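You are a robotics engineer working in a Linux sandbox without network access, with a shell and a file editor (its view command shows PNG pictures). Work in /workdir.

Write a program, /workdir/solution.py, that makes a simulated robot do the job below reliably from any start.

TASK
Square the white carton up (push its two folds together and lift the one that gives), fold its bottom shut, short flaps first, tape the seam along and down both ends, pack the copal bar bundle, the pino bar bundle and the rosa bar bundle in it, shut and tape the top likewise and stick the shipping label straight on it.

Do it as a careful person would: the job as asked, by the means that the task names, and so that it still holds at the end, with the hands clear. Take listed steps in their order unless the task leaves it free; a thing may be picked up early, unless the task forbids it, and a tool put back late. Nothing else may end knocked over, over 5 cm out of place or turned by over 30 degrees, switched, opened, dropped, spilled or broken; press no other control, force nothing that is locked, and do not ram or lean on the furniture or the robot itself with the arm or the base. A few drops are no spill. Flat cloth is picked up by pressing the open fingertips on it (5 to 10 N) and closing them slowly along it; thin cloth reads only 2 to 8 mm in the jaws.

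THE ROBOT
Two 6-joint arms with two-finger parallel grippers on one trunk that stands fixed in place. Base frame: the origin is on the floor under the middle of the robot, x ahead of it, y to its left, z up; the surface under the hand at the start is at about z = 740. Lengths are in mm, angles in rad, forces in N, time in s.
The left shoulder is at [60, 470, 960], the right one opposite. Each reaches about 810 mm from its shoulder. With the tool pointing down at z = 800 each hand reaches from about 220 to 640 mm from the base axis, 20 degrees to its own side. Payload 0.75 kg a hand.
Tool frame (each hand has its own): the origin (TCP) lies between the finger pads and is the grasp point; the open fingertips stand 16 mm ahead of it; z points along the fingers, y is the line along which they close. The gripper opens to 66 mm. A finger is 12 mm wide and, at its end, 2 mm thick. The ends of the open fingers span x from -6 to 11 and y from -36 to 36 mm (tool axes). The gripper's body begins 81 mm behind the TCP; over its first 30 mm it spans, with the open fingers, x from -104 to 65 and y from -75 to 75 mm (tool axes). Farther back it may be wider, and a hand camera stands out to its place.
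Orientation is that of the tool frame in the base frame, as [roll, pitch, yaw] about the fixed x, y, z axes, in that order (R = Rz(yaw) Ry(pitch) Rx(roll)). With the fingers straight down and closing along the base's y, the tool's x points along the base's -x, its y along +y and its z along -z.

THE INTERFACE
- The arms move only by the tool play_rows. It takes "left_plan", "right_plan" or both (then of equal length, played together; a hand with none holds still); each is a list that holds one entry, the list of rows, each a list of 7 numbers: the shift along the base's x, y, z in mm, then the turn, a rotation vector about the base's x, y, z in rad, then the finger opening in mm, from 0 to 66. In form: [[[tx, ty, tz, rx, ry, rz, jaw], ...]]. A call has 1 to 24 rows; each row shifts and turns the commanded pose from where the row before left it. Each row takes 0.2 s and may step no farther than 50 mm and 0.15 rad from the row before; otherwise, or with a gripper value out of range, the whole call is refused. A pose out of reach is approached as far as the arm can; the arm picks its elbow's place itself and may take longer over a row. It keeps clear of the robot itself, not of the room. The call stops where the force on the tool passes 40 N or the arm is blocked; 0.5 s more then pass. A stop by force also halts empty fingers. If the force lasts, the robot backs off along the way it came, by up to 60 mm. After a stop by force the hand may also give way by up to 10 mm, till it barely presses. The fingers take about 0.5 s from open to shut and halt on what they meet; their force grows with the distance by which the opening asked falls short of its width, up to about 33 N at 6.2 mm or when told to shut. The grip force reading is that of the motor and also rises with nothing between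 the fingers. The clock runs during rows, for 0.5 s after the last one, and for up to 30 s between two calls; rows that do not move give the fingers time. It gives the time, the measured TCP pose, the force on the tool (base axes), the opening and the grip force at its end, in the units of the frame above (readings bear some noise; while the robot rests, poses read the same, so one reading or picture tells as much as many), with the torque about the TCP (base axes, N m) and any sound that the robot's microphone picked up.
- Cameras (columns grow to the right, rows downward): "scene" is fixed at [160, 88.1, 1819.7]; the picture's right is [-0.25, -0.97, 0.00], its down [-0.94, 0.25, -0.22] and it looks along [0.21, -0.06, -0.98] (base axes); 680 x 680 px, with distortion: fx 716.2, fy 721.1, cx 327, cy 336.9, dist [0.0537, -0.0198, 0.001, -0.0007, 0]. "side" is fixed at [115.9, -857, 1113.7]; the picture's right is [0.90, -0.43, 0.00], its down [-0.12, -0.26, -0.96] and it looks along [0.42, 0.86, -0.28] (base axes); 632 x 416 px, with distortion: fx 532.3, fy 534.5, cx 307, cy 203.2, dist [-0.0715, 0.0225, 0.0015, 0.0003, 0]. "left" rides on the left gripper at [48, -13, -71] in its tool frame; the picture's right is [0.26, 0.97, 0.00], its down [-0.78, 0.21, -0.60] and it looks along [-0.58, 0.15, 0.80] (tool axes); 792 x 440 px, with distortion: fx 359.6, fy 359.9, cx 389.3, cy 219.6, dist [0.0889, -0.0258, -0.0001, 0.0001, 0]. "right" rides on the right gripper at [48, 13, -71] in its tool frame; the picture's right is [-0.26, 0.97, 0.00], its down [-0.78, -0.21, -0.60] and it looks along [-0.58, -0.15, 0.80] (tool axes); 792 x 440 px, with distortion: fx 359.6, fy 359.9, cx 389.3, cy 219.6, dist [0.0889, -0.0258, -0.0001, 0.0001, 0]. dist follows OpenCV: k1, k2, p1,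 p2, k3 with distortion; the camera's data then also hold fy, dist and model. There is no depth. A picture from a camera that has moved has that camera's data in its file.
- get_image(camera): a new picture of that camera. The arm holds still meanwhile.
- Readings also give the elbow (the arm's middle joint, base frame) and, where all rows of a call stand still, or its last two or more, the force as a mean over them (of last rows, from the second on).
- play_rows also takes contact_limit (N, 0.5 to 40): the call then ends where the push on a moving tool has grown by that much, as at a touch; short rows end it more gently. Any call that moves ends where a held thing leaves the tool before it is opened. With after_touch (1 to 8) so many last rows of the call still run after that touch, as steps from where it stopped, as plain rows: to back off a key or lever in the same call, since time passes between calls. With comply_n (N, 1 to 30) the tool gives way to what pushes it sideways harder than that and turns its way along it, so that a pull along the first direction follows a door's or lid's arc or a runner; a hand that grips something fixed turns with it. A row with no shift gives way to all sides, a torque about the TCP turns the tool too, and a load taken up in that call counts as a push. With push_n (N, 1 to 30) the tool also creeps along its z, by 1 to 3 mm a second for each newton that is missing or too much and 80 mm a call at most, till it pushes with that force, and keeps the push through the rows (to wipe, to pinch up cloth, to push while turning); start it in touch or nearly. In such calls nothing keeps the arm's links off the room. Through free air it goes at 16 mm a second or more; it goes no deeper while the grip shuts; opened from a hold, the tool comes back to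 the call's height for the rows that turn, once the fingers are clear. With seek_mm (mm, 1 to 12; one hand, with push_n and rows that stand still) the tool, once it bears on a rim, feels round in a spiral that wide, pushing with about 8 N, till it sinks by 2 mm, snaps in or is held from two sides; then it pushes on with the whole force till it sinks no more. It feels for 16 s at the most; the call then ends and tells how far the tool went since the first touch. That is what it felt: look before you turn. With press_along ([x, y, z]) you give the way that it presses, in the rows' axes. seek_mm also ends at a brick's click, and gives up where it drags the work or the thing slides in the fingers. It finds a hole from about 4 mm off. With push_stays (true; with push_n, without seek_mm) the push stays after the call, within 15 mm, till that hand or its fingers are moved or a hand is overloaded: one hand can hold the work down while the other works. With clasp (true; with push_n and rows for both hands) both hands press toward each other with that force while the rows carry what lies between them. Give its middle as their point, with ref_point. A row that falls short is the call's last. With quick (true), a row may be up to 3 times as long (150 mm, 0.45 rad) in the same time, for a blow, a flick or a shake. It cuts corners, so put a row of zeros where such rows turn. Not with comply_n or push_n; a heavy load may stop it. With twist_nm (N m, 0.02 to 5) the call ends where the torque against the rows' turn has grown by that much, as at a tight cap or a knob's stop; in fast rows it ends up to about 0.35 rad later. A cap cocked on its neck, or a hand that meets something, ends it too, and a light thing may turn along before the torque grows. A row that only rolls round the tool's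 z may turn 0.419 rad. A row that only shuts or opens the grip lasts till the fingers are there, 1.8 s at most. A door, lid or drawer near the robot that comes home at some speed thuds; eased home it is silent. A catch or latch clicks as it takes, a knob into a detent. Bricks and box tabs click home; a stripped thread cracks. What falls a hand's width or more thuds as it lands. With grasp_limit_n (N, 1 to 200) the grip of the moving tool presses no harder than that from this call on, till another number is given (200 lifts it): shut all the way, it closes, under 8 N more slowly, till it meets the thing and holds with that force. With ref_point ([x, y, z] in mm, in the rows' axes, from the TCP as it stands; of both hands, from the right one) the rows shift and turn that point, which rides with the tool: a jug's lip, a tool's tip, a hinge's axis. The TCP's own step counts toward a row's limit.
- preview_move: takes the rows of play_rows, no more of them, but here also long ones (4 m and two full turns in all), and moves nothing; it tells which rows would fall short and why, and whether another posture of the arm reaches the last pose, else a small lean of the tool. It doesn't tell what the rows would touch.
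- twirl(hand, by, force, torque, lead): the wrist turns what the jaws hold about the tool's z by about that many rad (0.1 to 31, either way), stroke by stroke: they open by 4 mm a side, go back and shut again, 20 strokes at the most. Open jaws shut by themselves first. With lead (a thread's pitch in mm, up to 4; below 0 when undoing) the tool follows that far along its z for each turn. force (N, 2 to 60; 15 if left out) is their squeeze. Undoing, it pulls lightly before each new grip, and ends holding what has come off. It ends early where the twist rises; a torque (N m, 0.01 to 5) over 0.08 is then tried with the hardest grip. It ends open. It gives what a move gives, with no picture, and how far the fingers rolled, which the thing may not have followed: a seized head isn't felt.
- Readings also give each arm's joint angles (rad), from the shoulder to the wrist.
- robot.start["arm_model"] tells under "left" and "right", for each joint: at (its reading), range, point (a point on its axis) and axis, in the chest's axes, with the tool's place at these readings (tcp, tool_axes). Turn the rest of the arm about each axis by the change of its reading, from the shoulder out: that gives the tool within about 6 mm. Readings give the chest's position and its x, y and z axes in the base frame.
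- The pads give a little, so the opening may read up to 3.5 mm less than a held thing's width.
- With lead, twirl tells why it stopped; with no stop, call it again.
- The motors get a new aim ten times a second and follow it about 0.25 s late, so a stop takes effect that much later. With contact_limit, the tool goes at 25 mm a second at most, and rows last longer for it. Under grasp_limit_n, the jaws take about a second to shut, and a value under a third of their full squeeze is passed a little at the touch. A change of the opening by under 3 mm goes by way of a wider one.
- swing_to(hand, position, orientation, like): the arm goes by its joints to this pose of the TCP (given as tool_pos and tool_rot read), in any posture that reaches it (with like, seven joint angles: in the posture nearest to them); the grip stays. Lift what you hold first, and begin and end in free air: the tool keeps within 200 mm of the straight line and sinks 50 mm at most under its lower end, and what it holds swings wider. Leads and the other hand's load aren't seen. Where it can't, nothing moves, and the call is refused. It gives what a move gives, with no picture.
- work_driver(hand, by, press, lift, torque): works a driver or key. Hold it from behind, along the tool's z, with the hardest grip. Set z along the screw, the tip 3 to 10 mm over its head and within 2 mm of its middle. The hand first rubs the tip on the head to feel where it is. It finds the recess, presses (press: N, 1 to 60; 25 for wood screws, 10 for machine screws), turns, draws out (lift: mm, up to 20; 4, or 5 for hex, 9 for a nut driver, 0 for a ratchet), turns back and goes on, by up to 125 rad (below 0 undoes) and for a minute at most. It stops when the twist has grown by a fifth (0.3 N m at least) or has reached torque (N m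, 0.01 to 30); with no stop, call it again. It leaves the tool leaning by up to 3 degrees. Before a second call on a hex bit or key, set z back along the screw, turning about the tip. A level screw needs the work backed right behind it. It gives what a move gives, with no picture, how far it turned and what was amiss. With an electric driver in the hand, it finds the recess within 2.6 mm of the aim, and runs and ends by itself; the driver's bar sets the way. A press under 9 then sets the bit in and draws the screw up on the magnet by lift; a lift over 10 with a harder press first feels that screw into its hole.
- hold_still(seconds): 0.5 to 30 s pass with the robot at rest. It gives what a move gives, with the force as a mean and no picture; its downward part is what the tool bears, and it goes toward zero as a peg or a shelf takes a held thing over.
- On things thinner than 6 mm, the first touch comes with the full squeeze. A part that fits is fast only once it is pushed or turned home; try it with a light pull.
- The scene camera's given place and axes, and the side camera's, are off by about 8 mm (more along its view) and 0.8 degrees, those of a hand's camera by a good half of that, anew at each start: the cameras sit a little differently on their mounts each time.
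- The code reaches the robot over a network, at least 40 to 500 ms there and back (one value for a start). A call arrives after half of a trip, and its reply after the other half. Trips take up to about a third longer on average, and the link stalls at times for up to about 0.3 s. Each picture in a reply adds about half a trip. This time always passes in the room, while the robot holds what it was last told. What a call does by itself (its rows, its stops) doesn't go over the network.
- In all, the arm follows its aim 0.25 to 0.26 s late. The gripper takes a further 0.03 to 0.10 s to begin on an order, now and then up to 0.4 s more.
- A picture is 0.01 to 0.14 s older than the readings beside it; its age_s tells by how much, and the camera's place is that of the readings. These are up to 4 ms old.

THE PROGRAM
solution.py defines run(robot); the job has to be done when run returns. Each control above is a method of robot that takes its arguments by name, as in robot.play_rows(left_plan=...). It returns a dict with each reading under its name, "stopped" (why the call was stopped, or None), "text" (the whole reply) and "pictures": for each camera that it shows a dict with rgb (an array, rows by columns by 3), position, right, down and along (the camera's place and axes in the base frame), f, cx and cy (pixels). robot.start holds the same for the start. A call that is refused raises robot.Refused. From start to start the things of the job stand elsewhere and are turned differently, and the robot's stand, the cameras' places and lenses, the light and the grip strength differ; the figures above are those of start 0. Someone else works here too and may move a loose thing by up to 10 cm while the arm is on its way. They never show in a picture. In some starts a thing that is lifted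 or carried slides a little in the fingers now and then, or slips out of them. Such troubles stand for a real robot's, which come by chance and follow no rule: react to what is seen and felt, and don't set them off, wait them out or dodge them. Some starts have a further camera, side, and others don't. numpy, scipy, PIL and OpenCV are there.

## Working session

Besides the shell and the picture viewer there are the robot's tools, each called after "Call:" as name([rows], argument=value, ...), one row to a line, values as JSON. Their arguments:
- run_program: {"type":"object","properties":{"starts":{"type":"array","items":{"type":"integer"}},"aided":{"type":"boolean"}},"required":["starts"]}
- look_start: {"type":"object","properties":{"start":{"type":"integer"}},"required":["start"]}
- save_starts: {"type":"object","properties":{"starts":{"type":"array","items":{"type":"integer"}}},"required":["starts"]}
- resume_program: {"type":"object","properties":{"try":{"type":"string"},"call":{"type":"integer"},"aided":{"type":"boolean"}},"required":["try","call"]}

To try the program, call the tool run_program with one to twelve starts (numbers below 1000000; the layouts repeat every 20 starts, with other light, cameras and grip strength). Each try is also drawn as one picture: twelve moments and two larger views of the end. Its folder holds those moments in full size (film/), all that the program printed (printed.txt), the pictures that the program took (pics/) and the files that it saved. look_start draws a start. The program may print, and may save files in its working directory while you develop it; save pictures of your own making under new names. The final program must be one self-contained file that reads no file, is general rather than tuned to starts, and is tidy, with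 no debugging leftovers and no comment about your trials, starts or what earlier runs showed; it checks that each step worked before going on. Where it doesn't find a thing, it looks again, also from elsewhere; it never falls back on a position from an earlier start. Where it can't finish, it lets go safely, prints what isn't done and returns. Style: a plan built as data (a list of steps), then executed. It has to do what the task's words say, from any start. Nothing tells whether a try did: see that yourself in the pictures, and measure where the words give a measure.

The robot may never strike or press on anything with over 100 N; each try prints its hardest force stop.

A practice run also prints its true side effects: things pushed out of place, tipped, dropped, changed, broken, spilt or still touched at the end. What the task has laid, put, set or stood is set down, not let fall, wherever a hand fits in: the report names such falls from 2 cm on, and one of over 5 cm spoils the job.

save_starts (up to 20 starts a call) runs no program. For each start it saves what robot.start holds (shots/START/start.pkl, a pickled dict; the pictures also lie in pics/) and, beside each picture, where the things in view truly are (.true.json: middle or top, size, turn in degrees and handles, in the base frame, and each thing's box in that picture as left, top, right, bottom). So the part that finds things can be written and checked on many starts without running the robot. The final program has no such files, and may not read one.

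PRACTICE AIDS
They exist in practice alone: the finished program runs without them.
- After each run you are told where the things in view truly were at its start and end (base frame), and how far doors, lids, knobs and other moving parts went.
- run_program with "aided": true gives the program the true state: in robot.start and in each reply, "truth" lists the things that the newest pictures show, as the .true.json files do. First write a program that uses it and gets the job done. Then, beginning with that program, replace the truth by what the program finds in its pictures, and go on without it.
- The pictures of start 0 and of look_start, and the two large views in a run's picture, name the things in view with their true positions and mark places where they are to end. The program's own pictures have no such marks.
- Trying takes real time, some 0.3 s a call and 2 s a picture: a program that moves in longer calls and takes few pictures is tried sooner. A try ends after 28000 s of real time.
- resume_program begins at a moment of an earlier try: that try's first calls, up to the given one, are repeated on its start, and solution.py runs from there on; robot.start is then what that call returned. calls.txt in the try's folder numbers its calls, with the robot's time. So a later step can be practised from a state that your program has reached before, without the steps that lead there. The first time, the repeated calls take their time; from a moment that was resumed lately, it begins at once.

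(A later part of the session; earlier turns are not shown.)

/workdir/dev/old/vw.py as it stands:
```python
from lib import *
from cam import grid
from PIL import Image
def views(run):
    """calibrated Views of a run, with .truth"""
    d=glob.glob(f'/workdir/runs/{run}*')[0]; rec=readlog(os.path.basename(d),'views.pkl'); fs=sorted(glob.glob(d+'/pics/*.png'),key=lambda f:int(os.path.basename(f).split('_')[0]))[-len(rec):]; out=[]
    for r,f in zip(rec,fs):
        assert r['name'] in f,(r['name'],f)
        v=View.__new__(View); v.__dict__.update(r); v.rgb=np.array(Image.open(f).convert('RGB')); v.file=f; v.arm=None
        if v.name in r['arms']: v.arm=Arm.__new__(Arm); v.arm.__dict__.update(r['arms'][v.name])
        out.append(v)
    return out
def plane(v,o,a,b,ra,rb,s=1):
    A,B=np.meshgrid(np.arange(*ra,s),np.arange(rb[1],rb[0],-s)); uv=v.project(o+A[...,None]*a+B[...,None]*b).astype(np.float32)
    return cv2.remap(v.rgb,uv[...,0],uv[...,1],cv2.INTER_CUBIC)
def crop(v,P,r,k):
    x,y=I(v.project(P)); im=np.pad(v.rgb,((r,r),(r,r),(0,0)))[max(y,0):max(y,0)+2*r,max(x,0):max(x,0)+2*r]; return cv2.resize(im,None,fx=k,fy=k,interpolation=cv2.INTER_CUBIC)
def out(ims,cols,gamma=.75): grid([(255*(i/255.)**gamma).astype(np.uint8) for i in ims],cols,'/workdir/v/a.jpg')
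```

```bash
cd /workdir/dev; cat src/65_flaps.py
```

```text
# ---------------------------------------------------------------- steps: the flaps

@Motion("spread a long flap", (30, 40, 48), (0, 25, -25, 50, 75), (0, 90, -90))
def spreading(rig, arm, tilt, swivel, roll):
    carton = rig.carton
    outward = carton.axes[2] * arm.side
    R = leaning(level(swivel) @ -outward, tilt, -Z * arm.side) @ level(roll)

    def at(angle, force=0, gap=6, up=0, **way):
        point, normal = carton.on_flap(outward, -angle, 48)
        return Way(tip=point - gap * normal + Z * up, R=R, jaw=0, push=normal * force, speed=80, **way)

    yield {arm: [at(0, 0, 28, 70, hop=True), at(0, 0, 28), at(0, 0, 14), at(20, 4, 9),
                 *(at(angle, 7) for angle in (40, 55, 70, 85, 98)), stay(8, leaves=carton.folded(LONG, -85)),
                 at(80, 3), at(60, 0, 15), at(60, 0, 15, 90, leaves=carton.folded(LONG, -49))]}


def spread_long_flaps(rig):
    """Bend the long flaps outward, so that the hand fits between them."""
    if rig.carton.folds[LONG].max() > -35:
        rig.go({arm: spreading.plan(rig, arm)[0][arm] for arm in rig.arms})
        locate(rig, "carton")
    check(rig.carton.folds[LONG].max() < -35, "the long flaps do not stay apart")


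@Motion("fold the short flaps", (25, 30), (10, 14, 18), (5, 10, 0))
def short_folding(rig, left_tilt, last_tilt, right_tilt):
    def route(arm):
        outward = -u * arm.side

        def at(angle, force=0, up=0, **way):
            depth = 21 if arm is rig.left else 36   # any deeper, the hand would meet the long flaps
            point, normal = carton.on_flap(outward, angle, depth / max(-cos(angle), depth / 47))
            R, push = leaning(-u, right_tilt, -n), -normal * force
            if arm is rig.left:   # its fingers' straight flank faces the flap
                R = leaning(u, np.interp(angle, (90, 138), (left_tilt, last_tilt)), -u)
                point += outward * 0.4 * up - 2 * normal - R[:, 0] * np.interp(angle, (40, 80), (-3, 8))
                push -= Z * max(force - 5, 0)
            return Way(tip=point + 4 * normal + Z * up, R=R, jaw=0, push=push, **way)

        begin = min(carton.fold(outward), 0) - 22
        return [at(begin, up=70, hop=True), at(begin),
                *(at(angle, min(5, angle / 12), speed=70) for angle in (0, 20, 40, 60, 75, 90, 105)),
                at(120, 7, speed=70), at(138, 10, speed=40), at(155, 11, speed=30), stay(52),
                at(115, 2), at(90), at(90, up=110, leaves=carton.folded(SHORT, 88))]

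    carton, (_, u, n) = rig.carton, rig.carton.axes
    yield {arm: route(arm) for arm in rig.arms}


def fold_short_flaps(rig):
    """Fold both short flaps far into the carton, so that they spring back to level."""
    if rig.carton.folds[LONG].max() < 25:
        rig.go(*short_folding.plan(rig))
        locate(rig, "carton")
        check(rig.carton.folds[SHORT].min() > 80, "the short flaps do not stay down")


@Motion("fold the long flaps", (-35, -25, -45), (30, 45, 15, 0), (35, 42))
def long_folding(rig, left_swivel, right_swivel, tilt):
    carton, (_, u, n) = rig.carton, rig.carton.axes
    lean = level(left_swivel) @ u

    def at(arm, angle, force=0, up=0, out=0, roll=22, speed=60, **way):
        outward = n * arm.side
        point, normal = carton.on_flap(outward, angle, 47)
        thick = np.interp(angle, (0, 90), (1, 6.5) if arm is rig.left else (8, 4))
        tip = point - 20 * u + thick * normal + Z * up + outward * out
        if arm is rig.left:   # one finger folds; in the end the other holds the near flap too
            R = turn(lean, -roll) @ leaning(lean, tilt, -Z)
            return Way(tip=tip - 28 * R[:, 1], R=R, jaw=54, push=-normal * force, speed=speed, **way)
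        return Way(tip=tip, R=leaning(level(right_swivel) @ n, 35, Z), jaw=0, push=-normal * force, speed=speed, **way)

    def route(arm):
        rest = min(carton.fold(n * arm.side), 0)
        begin = rest - 20
        out = 30 * (begin < -35)
        return [at(arm, begin, 0, 85, out, hop=True), at(arm, begin, 0, 0, out, speed=150),
                at(arm, begin, speed=150),
                *(at(arm, angle, min(9, (angle - rest) / 8)) for angle in (rest, rest / 2, 0, 20, 40, 60, 75, 90, 90))]

    yield {arm: route(arm) for arm in rig.arms}
    yield {rig.left: [at(rig.left, 90, 7, roll=5, speed=80), at(rig.left, 90, 16, roll=0, speed=80),
                      stay(leaves=carton.folded(slice(4), 90))]}
    yield {rig.right: [Way(by=20 * Z - 20 * n), Way(by=70 * Z - 70 * n)]}


def fold_long_flaps(rig):
    """Fold both long flaps shut; the left hand goes on holding them."""
    rig.go(*long_folding.plan(rig))
    check(rig.left.tip[2] < TABLE + rig.carton.rim + 15, "the long flaps do not shut")
    locate(rig, "carton", free=[rig.right])
    check(rig.carton.folds[LONG].min() > 78, "a long flap stands open")


# ---------------------------------------------------------------- steps: tape and label

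SWIVELS = 0, -3, 3, -6, 6, -9, 9, -12, 12


def on_handle(gun, swivel):
    """Where the TCP and the tool are when they take the lying gun, and the direction to its head."""
    ahead = heading(gun.yaw + swivel)
    return gun.foot + 40 * heading(gun.yaw) + gun.height * Z, frame(-Z, ahead), ahead


@Motion("take the tape gun", SWIVELS, (0.7, 0.4), touches=("gun",))
def gun_taking(rig, swivel, reach):
    p, R, ahead = on_handle(rig.things["gun"], swivel)
    yield {rig.right: [Way(p + 110 * Z, R, 50, hop=True)]}
    yield {rig.right: [Way(p + 15 * Z), Way(p, rows=3), stay()]}
    yield {rig.right: [stay(6, jaw=0)]}
    yield {rig.right: [*(Way(p + 200 * (Z * sin(a) + ahead * reach * (1 - cos(a))), speed=100)
                         for a in (15, 30, 45, 60)), Way(by=30 * Z, speed=100), stay(2)]}
    yield {rig.right: [stay(3), Way(p + 270 * Z)]}


def take_gun(rig):
    """Lift the gun in a light grip, so that it swings head down till its handle meets the hand."""
    arm, gun = rig.right, rig.things["gun"]
    down, shut, lift, tighten = approach(rig, "gun", gun_taking, free=[arm])
    rig.go(down)
    rig.trim(arm, arm.goal[0][2] - TIP)
    rig.go(shut, grasp_limit_n=13)
    check(17 < arm.width < 26, "the gun is not in the hand")
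    arm.carried = 3.5, (vec(105, 15, 0) - gun.hold[0]) @ gun.hold[1] + TIP * Z
    rig.note(gun.held(arm.tip, arm.pose[1], gun.hold))
    rig.go(lift)
    rig.go(tighten, grasp_limit_n=200)
    check(17 < arm.width < 26, "the gun is not in the hand")


@Motion("lay the tape gun back", SWIVELS, (1, 0.6))
def gun_laying(rig, swivel, reach):
    gun = rig.things["gun"].homed
    p, R, ahead = on_handle(gun, swivel)
    p = p - 8 * ahead
    yield {rig.right: [gun.held(p + 244 * Z + 80 * reach * ahead, R, gun.hold).brought(gun.hold, hop=True),
                       *(Way(p + 205 * (Z * sin(a) + ahead * reach * (1 - cos(a))) + Z * a / 2, speed=80)
                         for a in (55, 45, 35, 25, 15, 7, 0)), stay()]}
    yield {rig.right: [stay(4, jaw=50, leaves=gun), Way(by=120 * Z)]}


def lay_gun_down(rig):
    arm, gun = rig.right, rig.things.get("gun")
    if arm.carried[0]:
        lower, leave = gun_laying.plan(rig.supposing(gun.homed))
        rig.go(lower)
        arm.carried = 0.0, Z
        rig.go(leave)
        locate(rig, "gun", rig.glance(arm), [arm])
    elif gun and gun.hangs:   # it has slipped out and lies somewhere below, maybe on the wrong side
        rig.note(changed(gun, side=-1).placed(*gun.place))


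@Motion("pick the fallen tape gun up", (0, 25, -25, 45, -45), (1, -1), (10, 30, 22, -10), (0.6, 0.1, 1, -0.6),
        touches=("gun",))
def gun_righting(rig, lean, sense, hang, reach):
    def at(gun, angle, reach, lean, up=0, **way):
        ahead = heading(gun.yaw)
        p = gun.foot + 249 * (Z * sin(angle) + ahead * reach * (1 - cos(angle))) + Z * up
        return Way(p, leaning(ahead * gun.side, lean, ahead * gun.side * sense), speed=100, **way)

    fallen, home, angles = rig.things["gun"], rig.things["gun"].homed, (80, 70, 60, 45, 30, 15, 6)
    top = at(home, 80, 1.1, hang, 35)
    hanging = changed(home, p=top.p, R=home.R @ turn(Y, 90))
    yield {rig.right: [at(fallen, 6, 0, lean, 110, jaw=50, hop=True)]}
    yield {rig.right: [at(fallen, 6, 0, lean, 15), at(fallen, 6, 0, lean, rows=3), stay(), stay(6, jaw=0),
                       *(at(fallen, a, reach, lean + (hang - lean) * a / 80) for a in angles[::-1]),
                       Way(by=35 * Z), stay(3)]}
    yield {rig.right: [stay(3), changed(top, hop=True, leaves=hanging), at(home, 80, 1.1, hang + 30, 35),
                       *(at(home, a, 1.1, (hang + 30) * a / 80) for a in angles),
                       stay(), stay(4, jaw=50, leaves=home), Way(by=120 * Z)]}


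def return_gun(rig):
    """Bring the gun to its place; if it has fallen, hang it head down by its handle and lay it on the right side."""
    lay_gun_down(rig)
    if rig.things["gun"].astray:
        locate(rig, "gun", free=[rig.right])
    if rig.things["gun"].astray:
        lift, lay = approach(rig, "gun", gun_righting, free=[rig.right])
        rig.go(lift, grasp_limit_n=13)
        rig.go(lay, grasp_limit_n=200)
        locate(rig, "gun", rig.glance(rig.right), [rig.right])
    check(not rig.things["gun"].astray, "the gun is not in its place")


# The roller's place along the seam and over the lid, the gun's lean, its push along and up, and the speed.
STROKE_START = -150, 30, 5, 0, 0, 100
STROKE = ((STROKE_START, (-136, -47, -54, 0, 0, 100)),
          ((-115, -47, -55, 8, 0, 30), (-116, -30, -64, 7, 2, 25), (-116, -12, -69, 7, 2, 25)),
          ((-116, 18, -69, 7, 2, 25), (-110, 24, -48, 4, 2, 30), (-101, 24, -28, 3, 1, 30), (-93, 18, -18, 2, 0, 30),
           (-93, 10, -15, 0, -7, 30), (-50, 10, -12, 3, -7, 40)),
          ((20, 10, -12, 2, -7, 50), (90, 8, 25, 2, -7, 50), (110, 8, 35, 2, -6, 25), (128, 8, 55, 0, 0, 30),
           (131, -12, 68, 0, 0, 30), (116, -12, 68, -10, 0, 25), (127, -16, 68, 0, 0, 30),   # off the wall's rim again
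           (124, -23, 68, 0, 0, 30), (116, -23, 68, -10, 0, 25), (116, -36, 68, -10, -2, 25)),
          ((115, -42, 40, -5, 0, 40), (116, -42, 24, -4, 0, 40)),
          ((160, -30, 10, 0, 0, 80), (180, 55, 5, 0, 0, 100)))


@Motion("tape the seam", (0, 3, -3, 5, -5), (-60, -45), (48, 40))
def taping(rig, cant, swivel, tilt):
    carton, gun, (foot, u, n) = rig.carton, rig.things["gun"], rig.carton.axes
    lid = foot + Z * (carton.rim + 2)

    def at(along, up, lean, push, lift, _):
        R = turn(u, cant) @ frame(-n, u * sin(lean) - Z * cos(lean))
        there = changed(gun, p=lid - u * along + Z * up - R @ gun.roller, R=R)
        return there.brought(gun.hold, push=gun.firmness * (Z * lift - u * push), speed=240)

    def stretch(*stages):
        route = []
        for a, b in zip(stages, stages[1:]):
            d = vec(b) - a
            count = int(max(norm(d[:2]) / (0.2 * b[5]), abs(d[2]) / 5, norm(d[3:5]) / 2)) + 1
            route += [at(*(a + t * d)) for t in fractions(count)]
        return {rig.right: route + [stay()]}

    beside = lid + 54 * n - 20 * u + 5 * Z
    stroke = [stretch(before[-1], *stages) for before, stages in zip([[STROKE_START], *STROKE], STROKE)]
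    yield {rig.right: [changed(at(*STROKE_START), hop=True)]}
    yield from stroke[:3]
    yield {rig.left: [Way(tip=beside + 25 * Z, R=leaning(level(swivel) @ u, tilt, -Z), jaw=0, speed=90),
                      Way(tip=beside + 2 * Z, speed=90), Way(tip=beside, push=-20 * Z, rows=2, leaves=carton)]}
    yield from stroke[3:]


def press_harder(rig):
    gun = rig.things["gun"]
    rig.note(changed(gun, firmness=min(gun.firmness + 0.3, 1.6)))


def unrolls(rig, *phases):
    """Go through the phases; tell whether tape is heard to come off the roll."""
    rig.heard = ""
    rig.go(*phases)
    return "rip" in rig.heard


def tape_seam(rig):
    """Roll the tape up the right end, along the seam and down the left end, and cut it there."""
    (left, right), variant = rig.arms, taping.variant(rig)
    rig.go(next(taping.phases(rig, *variant)), {left: [Way(push=-22 * Z)]})
    hold = grip_on(rig, right, "gun", Gun.hold, (5, 1, 5, 3, 4, 0.6), rig.glance(*rig.arms))
    check(hold, "the gun does not hang as it should")
    rig.note(changed(rig.things["gun"], hold=hold))
    for _ in range(3):
        _, lower, stick, climb, *rest = taping.phases(rig, *variant)
        again = {right: [Way(by=15 * rig.carton.axes[1]), lower[right][-2]]}
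        if unrolls(rig, again if right.push.any() else lower, stick):
            break
        press_harder(rig)
    check(unrolls(rig, climb), "the tape does not stick")
    gun = rig.things["gun"]
    if norm(gun.held(right.tip, right.pose[1], hold).nose - gun.nose) > 25:   # caught at the flaps' ends
        rig.go({right: [Way(by=25 * Z, speed=30), stay(), climb[right][-2]]})
    rig.go({left: [Way(by=25 * Z, speed=90)]}, *rest, {left: [Way(by=30 * Z), Way(by=60 * Z + 100 * Y)]})


def shows_tape(views, carton, point, normal):
    """Whether the carton's face is much less blue at a point than to its sides, in most views of it."""
    points, votes = point + np.outer((0, 42, -42), carton.axes[2]), 0
    for view in views:
        facing = unit(view.p - point) @ normal
        if view.shows(points).all() and facing > 0.25:
            red, _, blue = view.colours(points).T
            blueness = blue / red
            votes += facing * (0.72 - blueness[0] / blueness[1:].max())
    return votes > 0


def check_tape(rig):
    foot, u, _ = rig.carton.axes
    rig.go({arm: viewing.plan(rig, arm, foot + Z * rig.carton.rim - u * arm.side * 70, swivel)[0][arm]
            for arm, swivel in zip(rig.arms, (15, -60))})
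    views = locate(rig, "carton", rig.glance(*rig.arms))
    carton, (foot, u, _) = rig.carton, rig.carton.axes
    lid = foot + Z * (carton.rim + 2)
    spots = [(lid + u * along, Z) for along in range(-100, 101, 20)]
    spots += [(lid + out * (END + 2) - Z * down, out) for out in (u, -u) for down in (12, 30, 49)]
    if not all(shows_tape(views, carton, *spot) for spot in spots):
        press_harder(rig)
        raise Trouble("the tape has gaps")


DROOP = 31   # degrees by which the label hangs down from the fingers


def label_place(carton):
    """The label, as it is to lie on the front top flap."""
    foot, u, _ = carton.axes
    return Label("label", foot - carton.R[:, 2] * 30 + Z * (carton.rim + 2), frame(Z, u))


def label_laying(rig, grip):
    """Phases that lay the label on the carton, far edge first, and press it on."""
    carton, (left, right), label = rig.carton, rig.arms, label_place(rig.carton)
    middle, u, flat = label.p, label.R[:, 0], label.gripped(grip)
    ahead = heading(yaw_of(flat.R[:, 2]))
    span = np.max((label.points(1000) - flat.tip) @ ahead)

    def arc(angle, up=0, **way):
        return Way(tip=flat.tip + span * (ahead * (1 - cos(angle)) + Z * sin(angle)) + Z * up, R=flat.R, **way)

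    def over(along, up, force=0, **way):
        return Way(tip=middle + u * along + Z * up, R=leaning(-u, 12, -Z), jaw=30, push=-Z * force, speed=80, **way)

    yield {left: [arc(36, 55, hop=True), arc(36, 8), stay(2), *(arc(angle, speed=30) for angle in (34, 25, 15, 5))],
           right: [over(110, 70, hop=True)]}
    yield {right: [over(25, 25), over(25, 2), over(25, -1, 10), stay(2, leaves=carton)]}
    yield {left: [Way(by=4 * Z, jaw=8), stay(2), Way(by=4 * Z - 30 * ahead, speed=30),
                  Way(by=30 * Z - 30 * ahead, speed=60), Way(by=80 * Z + 100 * Y)]}
    yield {right: [way for along in (0, -20, -38, 38) for way in
                   (Way(by=12 * Z, speed=80), over(along, 10), over(along, -1, 10), stay(2))] + [Way(by=100 * Z)]}


@Motion("stick the label on", (0, -15, 15, -30, -45), (65, 58), (1, -1), touches=("feeder", "carton"))
def labelling(rig, swivel, tilt, sense):
    label = rig.things["feeder"].label
    toward = heading(swivel)
    grip, back = (vec(-31, 0, 0), leaning(toward, tilt, np.cross(Z, toward) * sense)), -label.R @ toward
    yield {rig.left: [label.gripped(grip, 35 * back + 80 * Z, jaw=26, hop=True)]}
    yield {rig.left: [label.gripped(grip, 32 * back), label.gripped(grip, rows=4), stay(), stay(4, jaw=0),
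                      Way(by=15 * Z + 5 * back, speed=30), Way(by=40 * Z + 30 * back, speed=40), Way(by=70 * Z)]}
    seen = heading(np.degrees(np.arctan2(sin(swivel) * cos(DROOP), cos(swivel))))   # from above, as it hangs
    yield from label_laying(rig, (grip[0], leaning(seen, tilt, np.cross(Z, seen) * sense)))


def stick_label(rig):
    rig.park(rig.right)
    rig.go(*approach(rig, "feeder", labelling))
    views = locate(rig, "carton")
    over_tape = label_place(rig.carton).p + 15 * rig.carton.R[:, 2]
    check(not shows_tape(views, rig.carton, over_tape, Z), "the label is not on the carton")
```

```bash
cd /workdir/dev; cat src/70_plan.py; grep -v "^  see\|heard" /workdir/runs/077_start86/out.txt | cut -c1-220 | sed -n 10,70p
```

```text
# ---------------------------------------------------------------- where the carton is worked on

class Station:
    """A kind of work on the carton: about where the arms do it best, and the motions that it takes."""

    offsets = vec(mixes((0, 18, -18, 36, -36, 55), (0, -18, 18, -36, 36, -52, -70, -90), (0, -6, 6, -12, 12)))

    def __init__(self, usual, motions, drifts=()):
        self.usual, self.motions = vec(usual), motions
        self.drifts = drifts   # degrees by which the carton may turn during the work

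    def margin(self, rig, mover, place, enough):
        def rooms():
            yield there.carton.foot[0] - rig.bench_front - 40
            yield clearance(there.carton, rig.blocks("carton") + [STAND]) - 5
            for motion, *arguments in self.motions(there):
                yield motion.room(there, *arguments, enough=enough)
            for drift in self.drifts:
                turned = rig.supposing(rig.carton.placed(*place + drift * Z))
                spare = motion.room(turned, *arguments, enough=min(enough, 20 * enough) - AMPLE) + AMPLE
                yield max(spare, spare / 20)
            if mover:
                yield mover.room(rig, place, enough=enough - 5) + 5

        there = rig.supposing(rig.carton.placed(*place))
        return least(rooms(), enough)

    def best_place(self, rig, mover=None):
        """The place with the most room, among those that the mover can bring the carton to, and that room."""
        return best(functools.partial(self.margin, rig, mover), self.usual + self.offsets, -4)


SQUARING = Station((395, -100, -84), lambda rig: [(squaring,), (upending, TAPING.usual)])
TAPING = Station((355, -150, -40), lambda rig: [(short_folding,), (long_folding,), (taping,)], (-5, 3))
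TURNING = Station((350, -110, -62), lambda rig: [(turning,)])
PACKING = Station((347, -100, -62), lambda rig: [(parting,), *((spreading, arm) for arm in rig.arms),
                                                 *((fetching, name, slot(rig, name))
                                                   for name in BUNDLES if name in rig.things)])
LABELLING = Station((368, -135, -55), lambda rig: [(labelling,)])


def bring(rig, station):
    """Move the carton, unless it is square and there is room for the work where it is."""
    miss = np.zeros(3)
    for attempt in range(3):
        carton = rig.carton
        room = station.margin(rig, None, carton.place, -4)
        square = not carton.stands or abs(carton.opened - 90) < (5, 6, 7)[attempt]
        if square and room > (4, 1, -3)[attempt] or carton.opened > 60 and not carton.stands:
            return
        mover = dragging if not carton.stands else carrying if np.abs(carton.folds[SHORT]).max() < 35 else clasping
        place, more = station.best_place(rig, mover)
        if square and room > max(more - 3, -3):
            return
        check(more > -3, "there is no room for the carton")
        check(attempt < 2, "the carton does not stay where it is put")
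        if attempt and mover.room(rig, place + miss) > 0:
            place = place + miss
        rig.go(*approach(rig, "carton", mover, place))
        locate(rig, "carton")
        miss = np.clip(place - rig.carton.place, -5, 5)


# ---------------------------------------------------------------- the plan

class Step:
    """What is to be done, how, and how many steps before it are to be done again if it fails."""

    def __init__(self, title, action, *arguments, back=0):
        self.title, self.action, self.arguments, self.back = title, action, arguments, back


def shutting(end):
    return [Step(f"have the tape gun ready for the {end}", return_gun),
            Step(f"place the carton to shut its {end}", bring, TAPING),
            Step(f"fold the short {end} flaps", fold_short_flaps, back=1),
            Step(f"fold the long {end} flaps", fold_long_flaps, back=2),
            Step(f"take the tape gun for the {end}", take_gun, back=4),
            Step(f"tape the {end}", tape_seam, back=5),
            Step(f"lay the tape gun back after the {end}", return_gun),
            Step(f"check the tape on the {end}", check_tape, back=6)]


PLAN = [Step("calibrate the arms and cameras", calibrate),
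        Step("find the things", survey, back=1),
        *(Step(f"lay the {name} bundle aside", make_room, name) for name in BUNDLES[::-1]),
        Step("place the flat carton", bring, SQUARING),
        Step("square the carton", square_up, back=1),
        Step("stand the carton bottom up", stand_up),
        *shutting("bottom"),
        Step("place the carton to turn it over", bring, TURNING),
        Step("turn the carton over", turn_over),
        Step("place the carton to pack it", bring, PACKING),
        Step("spread the long top flaps", spread_long_flaps, back=1),
        Step("pack the copal bundle", pack, "copal"),
        Step("pack the pino bundle", pack, "pino"),
        Step("part the packed bundles", part_bundles),
        Step("pack the rosa bundle", pack, "rosa"),
        *shutting("top"),
        Step("place the carton to label it", bring, LABELLING),
        Step("stick the label on", stick_label)]
TRIES = 4


def let_go(rig):
    """Lay down what the hands hold, and take them clear."""
    for arm in rig.arms:
        if arm.width < 10:
            arm.carried = 0.0, Z
        rig.go({arm: [Way(jaw=None if arm.carried[0] else min(arm.width + 10, 66), rows=3),
                      Way(*within_reach(arm, arm.goal[0] + 30 * Z - 30 * arm.goal[1][:, 2], arm.goal[1]), speed=60)]},
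               grasp_limit_n=200)
    lay_gun_down(rig)
    rig.park(*rig.arms)


def attempt(rig, title, action, *arguments):
    try:
        action(rig, *arguments)
    except Trouble as trouble:
        print(f"Could not {title}: {trouble}.")
        return False
    return True


def recover(rig):
    any(attempt(rig, "take the hands clear", let_go) for _ in range(TRIES))
    if rig.bare is not None:
        attempt(rig, "find the carton again", locate, "carton")


def execute(rig, index=0):
    failures = collections.Counter()
    while index < len(PLAN):
        step = PLAN[index]
        if attempt(rig, step.title, step.action, *step.arguments):
            index += 1
            continue
        recover(rig)
        failures[step] += 1
        if failures[step] == TRIES:
            print("Not done: " + "; ".join(step.title for step in PLAN[index:]) + ".")
            return
        index -= step.back
    if attempt(rig, "take the hands clear", let_go):
        print("The carton is packed, taped and labelled.")


def run(robot):
    execute(Rig(robot))
grip copal #49 meant[-3 0 14]/10.0/0.0/t0 seen[-2 0 15]/10.9/0.0/t0 true[-2 -3 13]/10.0/0.0/t0 s[7] w33.4
grip copal #55 meant[-3 0 14]/10.0/0.0/t0 seen[-1 0 16]/9.6/0.0/t0 true[-1 -3 15]/10.0/0.0/t0 s[6] w33.4
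see copal #62 [299 308 -1] s[8] moved[-1 3 -1] err[0 0 -1 -3]
=5 bring #62 114s
choose work [377 -100 -96] m7 9s
see carton #68 [296 -109 -95] s[8,8] moved[0 -1 0] err[1 -2 1 0]
see carton #76 [373 -100 -95] s[9,9] moved[-4 0 1] err[0 -1 2 0]
=6 square_up #76 138s [373 -99 -95]
see carton #82 [372 -99 -96] s[8,8] moved[-1 2 0] err[-1 0 4 0]
floors {'l': -2.0,'r': 0.1}
see carton #108 [367 -115 -95] k0 z70 o91 f[0 0 0 0] s[8,8] moved[-5 -17 1] err[0 -1 1 0 0 0 0 0 0]
=7 stand_up #108 192s [367 -114 -94] k-0 z69 o91 f[0 0 0 0]
choose work [355 -168 -46] m13 2s
see carton #114 [367 -114 -94] k0 z71 o91 f[0 0 0 0] s[8,8] moved[0 1 0] err[0 0 2 0 0 0 0 0 0]
see carton #124 [354 -156 -11] k-90 z114 o86 f[-3 -2 0 -2] s[7,2,2] moved[-3 13 5] err[0 -3 0 0 0 -3 -1 0 -2]
=8 return_gun #124 228s [354 -153 -11] k-90 z114 o86 f[0 -1 0 0]
=9 bring #124 228s
choose work [337 -150 -40] m10 3s
see carton #131 [356 -157 -10] k-89 z113 o84 f[-2 0 1 1] s[7,1,1] moved[2 -1 1] err[2 -4 -1 1 -2 -2 2 2 1]
see carton #142 [334 -147 -40] k-89 z113 o90 f[-4 0 0 -1] s[7,1,1] moved[-3 3 0] err[1 -2 -1 0 -1 -4 1 0 -1]
=10 fold_short_flaps #142 265s [333 -145 -40] k-90 z114 o91 f[0 -1 0 0]
see carton #153 [335 -146 -40] k-90 z114 o90 f[0 90 1 86] s[7,1,1] moved[1 1 0] err[1 -2 0 0 0 0 -2 2 -2]
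=11 fold_long_flaps #153 296s [334 -144 -40] k-90 z114 o91 f[0 92 0 88]
see carton #164 [336 -148 -41] k-90 z114 o89 f[89 90 89 90] s[9] moved[2 -2 -1] err[0 -2 0 0 0 -1 -2 -1 0]
=12 take_gun #164 324s [337 -146 -41] k-90 z114 o89 f[90 92 90 90]
see gun #170 [305 -491 17] s[8] moved[0 -1 0] err[-1 -3 -1 0]
=13 tape_seam #176 352s [336 -145 -41] k-90 z114 o89 f[90 92 90 90]
grip gun #184 meant[44 0 -16]/51.0/0.0/t0 seen[40 -1 -18]/53.3/-0.5/t-0 true[41 0 -15]/53.0/-1.3/t-1 s[5] w21.7 roller err[1 -2 1]
=14 return_gun #196 406s [336 -144 -41] k-90 z114 o89 f[90 92 90 90]
see gun #205 [303 -492 18] s[8] moved[-3 -1 1] err[0 -3 -1 0]
=15 check_tape #205 428s
see carton #213 [336 -145 -41] k-90 z114 o88 f[89 90 89 90] s[7,7,7] moved[0 3 0] err[1 -1 0 0 -1 -1 -2 -2 0]
!! Could not check the tape on the bottom: the tape has gaps.
see carton #222 [336 -146 -41] k-89 z114 o89 f[89 90 88 90] s[7,7,7] moved[0 -1 0] err[0 -2 0 0 0 -1 -2 -3 0]
=9 bring #222 460s
=10 fold_short_flaps #222 460s
=11 fold_long_flaps #222 460s
see carton #233 [336 -148 -41] k-90 z114 o89 f[90 90 90 90] s[8] moved[0 -2 0] err[0 -2 0 0 0 0 -2 -1 0]
=12 take_gun #233 490s [336 -146 -41] k-90 z114 o89 f[90 92 90 90]
see gun #239 [303 -492 18] s[8] moved[0 0 0] err[0 -3 -1 0]
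=13 tape_seam #246 518s [336 -145 -41] k-90 z114 o89 f[90 92 90 90]
grip gun #254 meant[44 0 -16]/51.0/0.0/t0 seen[37 -1 -18]/54.3/-0.7/t-1 true[40 -1 -16]/55.0/-1.2/t-0 s[5] w21.7 roller err[2 -1 5]
=14 return_gun #266 572s [337 -144 -41] k-90 z114 o89 f[90 92 90 90]
see gun #275 [310 -489 18] s[8] moved[5 2 0] err[-1 -3 -1 1]
=15 check_tape #275 594s
see carton #283 [337 -145 -41] k-90 z114 o88 f[90 90 89 90] s[7,7,7] moved[1 3 0] err[0 -1 0 0 -1 -1 -2 -2 0]
!! Could not check the tape on the bottom: the tape has gaps.
see carton #292 [337 -146 -41] k-90 z114 o89 f[90 90 88 90] s[7,8,7] moved[0 -1 0] err[0 -2 0 0 0 -1 -2 -2 0]
=9 bring #292 626s
=10 fold_short_flaps #292 626s
=11 fold_long_flaps #292 626s
see carton #303 [337 -148 -41] k-90 z114 o89 f[90 90 90 90] s[8] moved[0 -2 0] err[0 -3 0 0 0 0 -2 -1 0]
=12 take_gun #303 656s [337 -145 -41] k-90 z114 o89 f[90 92 90 90]
see gun #309 [310 -489 18] s[8] moved[0 0 0] err[-1 -3 -1 0]
!! Could not take the tape gun for the bottom: the gun is not in the hand.
#316 play_rows | l [307 -125 907] F[0 -1 1] w64 | r [345 -478 1022] F[-1 0 -1] w0
!! Could not take the hands clear: a move was cut short (stopped in row 1 (right hand): the held thing left the tool; the commanded pose is now the measured one).
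see carton #328 [336 -146 -40] k-90 z114 o89 f[90 90 89 90] s[7,7,7] moved[-1 1 0] err[0 -2 0 0 0 0 -2 -1 0]
=8 return_gun #328 705s [336 -144 -41] k-90 z114 o89 f[90 92 90 90]
see gun #333 [248 -354 13] s[0,5,7] moved[-90 124 -6] err[1 -2 -6 0] BAD
see gun #339 [247 -356 14] s[6,0,6] moved[-1 -2 1] err[0 -4 -7 1] BAD
```

```bash
cd /workdir/dev; export OMP_NUM_THREADS=1; cat tl.py; python3 tl.py 077 2>&1 | cut -c1-250 | head -70
```

```text
# tl.py RUN... : roller truth through all taping steps
from vw import *
import re
for d in sorted(sum((glob.glob(f'/workdir/runs/{r}*') for r in sys.argv[1:]),[])):
    txt=open(d+'/out.txt').read(); ms=[(m[1],int(m[2])) for m in re.finditer(r'^=\d+ (\S+) #(\d+)',txt,re.M)]; L=None; g=loads(d+'/marks.pkl')[-1]['rig']
    for k,((a,n0),(b,n1)) in enumerate(zip(ms,ms[1:]+[('',9999)])):
        if a!='tape_seam': continue
        L=L or loads(d+'/log.pkl'); seg=txt[txt.index(f'tape_seam #{n0} '):]; seg=seg[:[m.start() for m in re.finditer(r'^=|\Z',seg,re.M)][:3][-1]]
        gg=re.search(r'grip gun #(\d+).*seen(.*?) true.*err(.*)',seg); 
        if not gg: continue
        s=''
        for e in L:
            if int(gg[1])<e['n']<=n1 and 'right_plan' in e['args']:
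                g.left,g.right=g.arms=e['arms']; g.robot=Spy.__new__(Spy); g.robot.truth=e['truth']; c=g.true('carton'); foot,u,n=c.axes; h=gun_truth(g); R=g.right
                G=Gun('gun').held(R.tip,R.pose[1],h); F=vec(-u,n,Z); o=foot+Z*(c.rim+2)
                s+=f" {len(e['args']['right_plan'][0])}r{I(F@(G.nose-o))}{np.degrees(np.arcsin(G.R[:,0]@u)):.0f}"+'~'*e['heard'].count('rip')+'S'*('snap' in e['heard'])
        log(d[-11:-8]+d[-3:].replace('t','_'),n0,'GAPS' if 'gaps' in seg else 'ok',gg[2],'e'+gg[3],s)
077_82 176 ok [44 1 -18]/50.2/0.4/t-1 e[1 -3 1] 14r[-139 2 -51]-52 14r[-123 3 -34]-62~ 24r[-93 2 12]-15~~ 7r[-43 -1 12]-13~ 24r[123 -10 6]47~~~ 24r[120 -8 -28]66~ 6r[121 -8 -46]64~ 11r[128 -5 -42]20 9r[191 -3 54]2S
077_82 400 ok [43 0 -20]/50.6/0.2/t-1 e[2 -3 4] 14r[-139 2 -49]-52 14r[-122 1 -31]-62~~~S 24r[-90 -2 11]-16~~ 7r[-43 0 11]-13~ 24r[122 -2 8]47~~~ 24r[121 -1 -26]66~ 6r[121 0 -44]64~ 11r[130 -3 -44]20~S 9r[193 -3 57]2S
077_86 176 GAPS [40 -1 -18]/53.3/-0.5/t-0 e[1 -2 1] 14r[-135 -2 -49]-53 14r[-122 2 -36]-61~~ 24r[-89 5 11]-16~ 7r[-40 7 12]-14~ 24r[124 -3 8]46~~~ 24r[120 -1 -32]63 6r[120 0 -51]63~ 11r[131 2 -44]19 9r[192 5 56]1S
077_86 246 GAPS [37 -1 -18]/54.3/-0.7/t-1 e[2 -1 5] 14r[-139 2 -47]-53 14r[-122 -1 -36]-61~~ 24r[-85 -5 12]-17~~ 7r[-35 1 12]-15~ 24r[129 -4 3]46~~~ 24r[120 0 -33]63 6r[120 -2 -53]62 11r[136 1 -47]17S 9r[195 1 52]1
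077_87 206 ok [47 -1 -20]/49.2/-0.2/t-2 e[1 -3 5] 14r[-139 2 -49]-53 14r[-122 3 -24]-65~~ 24r[-92 0 12]-16~~ 7r[-44 0 13]-13~ 24r[119 -5 5]47~~~ 24r[120 -3 -26]66~ 6r[120 -1 -52]64~ 11r[131 -1 -45]19S 9r[194 0 55]1
077_87 438 ok [45 -1 -20]/50.1/-0.5/t-1 e[0 -2 5] 14r[-137 5 -53]-53 14r[-121 3 -28]-64~~S 24r[-90 0 11]-16~~ 7r[-43 2 11]-13~ 24r[119 -7 4]47~~~ 24r[121 -3 -27]66~~ 6r[120 -1 -50]64~~S 11r[131 0 -45]19~ 9r[194 1 56]1S
077_88 202 ok [44 0 -16]/51.4/-0.3/t-3 e[1 -3 3] 14r[-139 2 -53]-52 14r[-121 5 -27]-64~ 24r[-93 6 12]-16~~ 7r[-45 5 12]-13~ 24r[122 2 5]47~~~ 24r[120 3 -24]66~~ 6r[120 3 -46]65~ 11r[130 6 -42]20S 9r[187 3 55]3
077_88 430 ok [45 -1 -19]/49.7/-0.5/t-1 e[2 1 3] 14r[-139 2 -51]-53 14r[-121 2 -25]-65~~ 24r[-92 2 11]-15~~ 7r[-45 -2 12]-13~ 24r[125 -5 4]47~~~ 24r[122 -2 -26]66~ 6r[121 -1 -45]65~ 11r[128 -1 -41]21~S 9r[182 1 57]5
077_89 257 ok [32 0 -14]/51.2/-0.4/t-4 e[-1 6 -1] 14r[-138 1 -58]-52 14r[-123 32 -52]-59 4r[-148 31 -69]-48 14r[-124 39 -58]-58 4r[-150 36 -72]-47 14r[-126 42 -62]-56 24r[-97 4 13]-18~ 7r[-65 3 13]-10~ 24r[123 -6 7]45~~~ 24r[123 -6 -38]59 6r[121 -5 -
077_89 414 ok [43 -1 -18]/51.0/-0.6/t-2 e[1 -2 6] 14r[-139 3 -46]-54 14r[-123 5 -36]-62~~ 24r[-86 8 12]-18~~ 7r[-36 8 13]-16~ 24r[123 -3 2]46~~~ 24r[120 0 -34]63~ 6r[120 1 -55]61~ 11r[131 6 -42]18 9r[190 5 57]2S
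077_89 642 ok [41 -1 -18]/52.0/-0.5/t-2 e[1 0 6] 14r[-139 1 -46]-54 14r[-122 1 -35]-62~~~S 24r[-90 9 11]-17~ 7r[-42 12 11]-14~ 24r[123 -6 3]46~~~ 24r[122 0 -32]62~ 6r[122 0 -57]61~~S 11r[132 1 -42]18 9r[193 2 59]0S
077_90 250 ok [46 0 -15]/48.4/-0.4/t-1 e[2 0 6] 14r[-141 4 -48]-54 14r[-122 3 -24]-66~ 24r[-94 1 14]-16~~ 7r[-45 -3 13]-13~ 24r[122 -6 4]47~~~ 24r[121 -2 -28]66~ 6r[120 -4 -45]66~ 11r[127 -5 -41]21 9r[182 -8 59]4S
077_90 477 ok [38 -1 -7]/57.2/-0.6/t1 e[2 -1 5] 15r[-143 1 -46]-53 14r[-123 2 -21]-66~~ 24r[-96 4 11]-15~ 7r[-49 2 12]-12~ 24r[122 -6 5]47~~~ 24r[121 3 -27]66~ 6r[121 0 -47]64~ 11r[130 2 -40]20~S 9r[191 4 58]2
077_91 222 ok [48 0 -17]/49.7/-0.4/t-3 e[0 0 5] 14r[-137 3 -47]-54 14r[-122 3 -25]-64~~ 24r[-92 2 12]-15~~ 7r[-45 4 12]-12~ 24r[123 -4 4]47~~~ 24r[120 -2 -25]66~~ 6r[119 -2 -43]66~ 11r[127 -3 -41]22S 9r[189 -5 53]3
077_91 452 ok [47 0 -17]/49.7/-0.4/t-3 e[0 -1 2] 14r[-134 4 -44]-54 14r[-122 1 -24]-64~~ 24r[-92 3 11]-15~~ 7r[-44 4 11]-12~ 24r[125 -4 4]47~~~ 24r[121 0 -27]66~ 6r[121 -2 -45]66~ 11r[129 -1 -42]21~S 9r[189 -1 56]4
077_92 236 ok [47 0 -16]/52.7/-0.0/t-2 e[1 1 4] 14r[-138 4 -51]-53 14r[-122 1 -31]-64~~ 24r[-91 0 12]-16~~ 7r[-45 5 11]-13~ 24r[120 -3 5]47~~~ 24r[120 -1 -30]64~ 6r[120 -1 -48]64~ 11r[128 0 -42]20 9r[180 0 44]5S
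077_92 477 ok [47 0 -21]/49.8/-0.2/t-2 e[1 0 2] 14r[-140 8 -51]-53 14r[-122 5 -26]-64~~~S 24r[-93 7 10]-16~~ 7r[-45 4 12]-13~ 24r[122 0 5]47~~~ 24r[122 3 -28]65~ 6r[121 1 -47]64~~S 11r[132 1 -42]18 9r[189 3 59]2S
077_93 247 ok [38 -1 -12]/54.2/-0.3/t-2 e[0 -4 3] 14r[-136 -1 -48]-54 14r[-122 -1 -29]-64~~ 24r[-92 -3 12]-16~~ 7r[-43 -1 12]-13~ 24r[124 -5 6]47~~~ 24r[120 -3 -24]66~ 6r[121 -2 -44]64~ 11r[127 0 -41]20S 9r[190 -2 58]2
077_93 475 ok [41 0 -14]/50.0/-0.4/t-2 e[0 -3 2] 14r[-137 0 -47]-54 14r[-122 -1 -26]-64~~~S 24r[-92 -3 11]-16~~ 7r[-45 -3 11]-13~ 24r[123 -2 6]46~~~ 24r[120 2 -24]66~ 6r[119 3 -41]65~ 11r[128 4 -41]20~S 9r[190 4 58]2
077_94 318 ok [41 -1 -15]/48.7/-0.3/t-0 e[3 0 3] 14r[-142 -2 -47]-53 14r[-121 0 -19]-66~~ 24r[-97 -2 11]-15~ 7r[-48 -2 11]-12~ 24r[124 -1 6]47~~~ 24r[120 -1 -24]66~ 6r[120 -3 -41]66~ 11r[126 -2 -40]21S 9r[186 0 58]3
077_94 551 ok [41 -1 -15]/49.1/-0.3/t-1 e[2 -1 5] 14r[-140 1 -50]-53 14r[-122 3 -23]-66~~~S 24r[-96 -2 12]-15~~ 7r[-45 1 12]-13~ 24r[124 -3 1]46~~~ 24r[122 2 -33]64~ 6r[122 2 -56]63~~S 11r[134 1 -46]19 9r[196 0 52]1S
077_95 284 ok [46 -1 -14]/51.1/-0.3/t1 e[3 1 2] 14r[-139 4 -44]-54 14r[-123 5 -30]-63~~ 24r[-92 2 12]-16~~ 7r[-43 0 11]-13~ 24r[124 -3 3]46~~~ 24r[121 0 -37]63~ 6r[120 -1 -55]62~ 11r[134 1 -44]18 9r[189 1 53]2S
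077_95 551 ok [45 -1 -15]/50.8/-0.2/t0 e[2 1 6] 14r[-138 3 -46]-53 14r[-122 2 -35]-61~~~S 24r[-87 0 11]-17~~ 7r[-41 3 10]-13~ 24r[124 -1 -1]46~~~ 24r[122 3 -36]64~ 6r[122 0 -57]63~~S 11r[134 1 -45]18 9r[191 -1 53]2S
```

```bash
cd /workdir/dev; export OMP_NUM_THREADS=1; cat tc.py | head -30; ./vw.py 077_86 209 213 279 283 n=carton cols=4 2>&1 | tail -3; head -30 vw.py
```

```text
# tc.py RUN..: redo tape checks, per spot ratio
from vw import *
import re
for d in sorted(sum((glob.glob(f'/workdir/runs/{r}*') for r in sys.argv[1:]),[])):
    txt=open(d+'/out.txt').read(); r=os.path.basename(d)
    for m in re.finditer(r'check_tape #(\d+).*\n(?:(?!see).*\n)*see carton #(\d+).*\n(.*)',txt):
        V=list(views(r,int(m[1]),int(m[2]),True))[-4:]; c=[x for x in loads(d+'/views.pkl') if x['view'].n>int(m[2])]; c=c[0]['things']['carton'] if c else V[0].true('carton'); foot,u,n=c.axes
        lid=foot+Z*(c.rim+2); W=lambda out,ds:[(lid+out*(END+2)-Z*x,out) for x in ds]
        spots=W(u,(49,30,12))+[(lid+u*a,Z) for a in range(100,-101,-20)]+W(-u,(12,30,49)); s=''
        for p,nn in spots:
            P=p+np.outer((0,42,-42),n); x=''
            for v in V:
                if v.shows(P).all() and unit(v.p-p)@nn>.25:
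                    R,_,B=v.colours(P).T; b=B/R; x+=v.name[1 if v.name=='side' else 0]+str(min(9,int(10*b[0]/b[1:].max())))
            s+=' '+x+'!'*int(not shows_tape(V,c,p,nn)) if not shows_tape(V,c,p,nn) else ' .'
        log(r,m[1],'GAPS'*('gaps' in m[3]),s)
#!/usr/bin/env python3
# vw.py RUN_start n0 n1 [size] [thing] [o=overlay believed|t=true] [r=radius]  -> v/a.jpg ; crops about the thing
import os; os.environ['OMP_NUM_THREADS']='1'
import lib; from lib import *
from PIL import Image; import sys, cam
def rundir(r): return glob.glob('/workdir/runs/'+(r.replace('_','_start') if 'start' not in r else r)+'*')[0] if not os.path.isdir('/workdir/runs/'+r.replace('_','_start')) else '/workdir/runs/'+r.replace('_','_start')
def views(r,n0=0,n1=9999,dev=False):
    d=rundir(r); rec=loads(d+'/views.pkl'); fs=[f for f in sorted(glob.glob(d+'/pics/*.png'),key=lambda f:int(os.path.basename(f).split('_')[0]))][-len(rec):]
    g=loads(d+'/marks.pkl')[-1]['rig']; out=[]
    for x,f in zip(rec,fs):
        v=x['view']
        if n0<=v.n<=n1:
            assert v.name in f,(v.name,f)
            v.rgb=np.array(Image.open(f).convert('RGB')); v.truth,v.things,v.shift,v.file=x['truth'],x['things'],x['shift'],f
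            v.true=lambda name,v=v:true_thing(v.truth,name,v.shift)
            x['view']=None
            yield v.develop(g.whites[v.name]) if dev else v
def crop(v,p,r=170,size=400,things=(),pts=(),tag=''):
    c=v.project(vec(p)); k=size/(2*r*v.K[0,0]/norm(p-v.p)); M=vec([k,0,size/2-k*c[0]],[0,k,size/2-k*c[1]])
    im=cv2.warpAffine(v.rgb,M,(size,size),flags=cv2.INTER_CUBIC); f=lambda P:np.rint(v.project(P)@M[:,:2].T+M[:,2]).astype(int)
    for th,col in zip(things,((0,255,0),(255,0,255))):
        for b in th.blocks():
            o=vec(b.outline((v.p-b.p)@b.R))
            for q in f(b.p+o[:,:3]@b.R.T) if len(o) else (): cv2.circle(im,tuple(map(int,q)),0,col,-1)
    for P,col in pts: cv2.circle(im,tuple(map(int,f(vec(P)))),2,col,-1)
    cv2.putText(im,f'{tag} {v.n} {v.name}',(4,14),0,0.45,(255,255,0),1); return im
def sheet(ims,cols=4): cam.grid(ims,cols,'/workdir/v/a.jpg')
if __name__=='__main__':
    a=sys.argv[1:]; opt=dict(x.split('=') for x in a if '=' in x); a=[x for x in a if '=' not in x]; ims=[]; name=opt.get('n','carton')
    for r,n0,n1 in zip(a[::3],a[1::3],a[2::3]):
```

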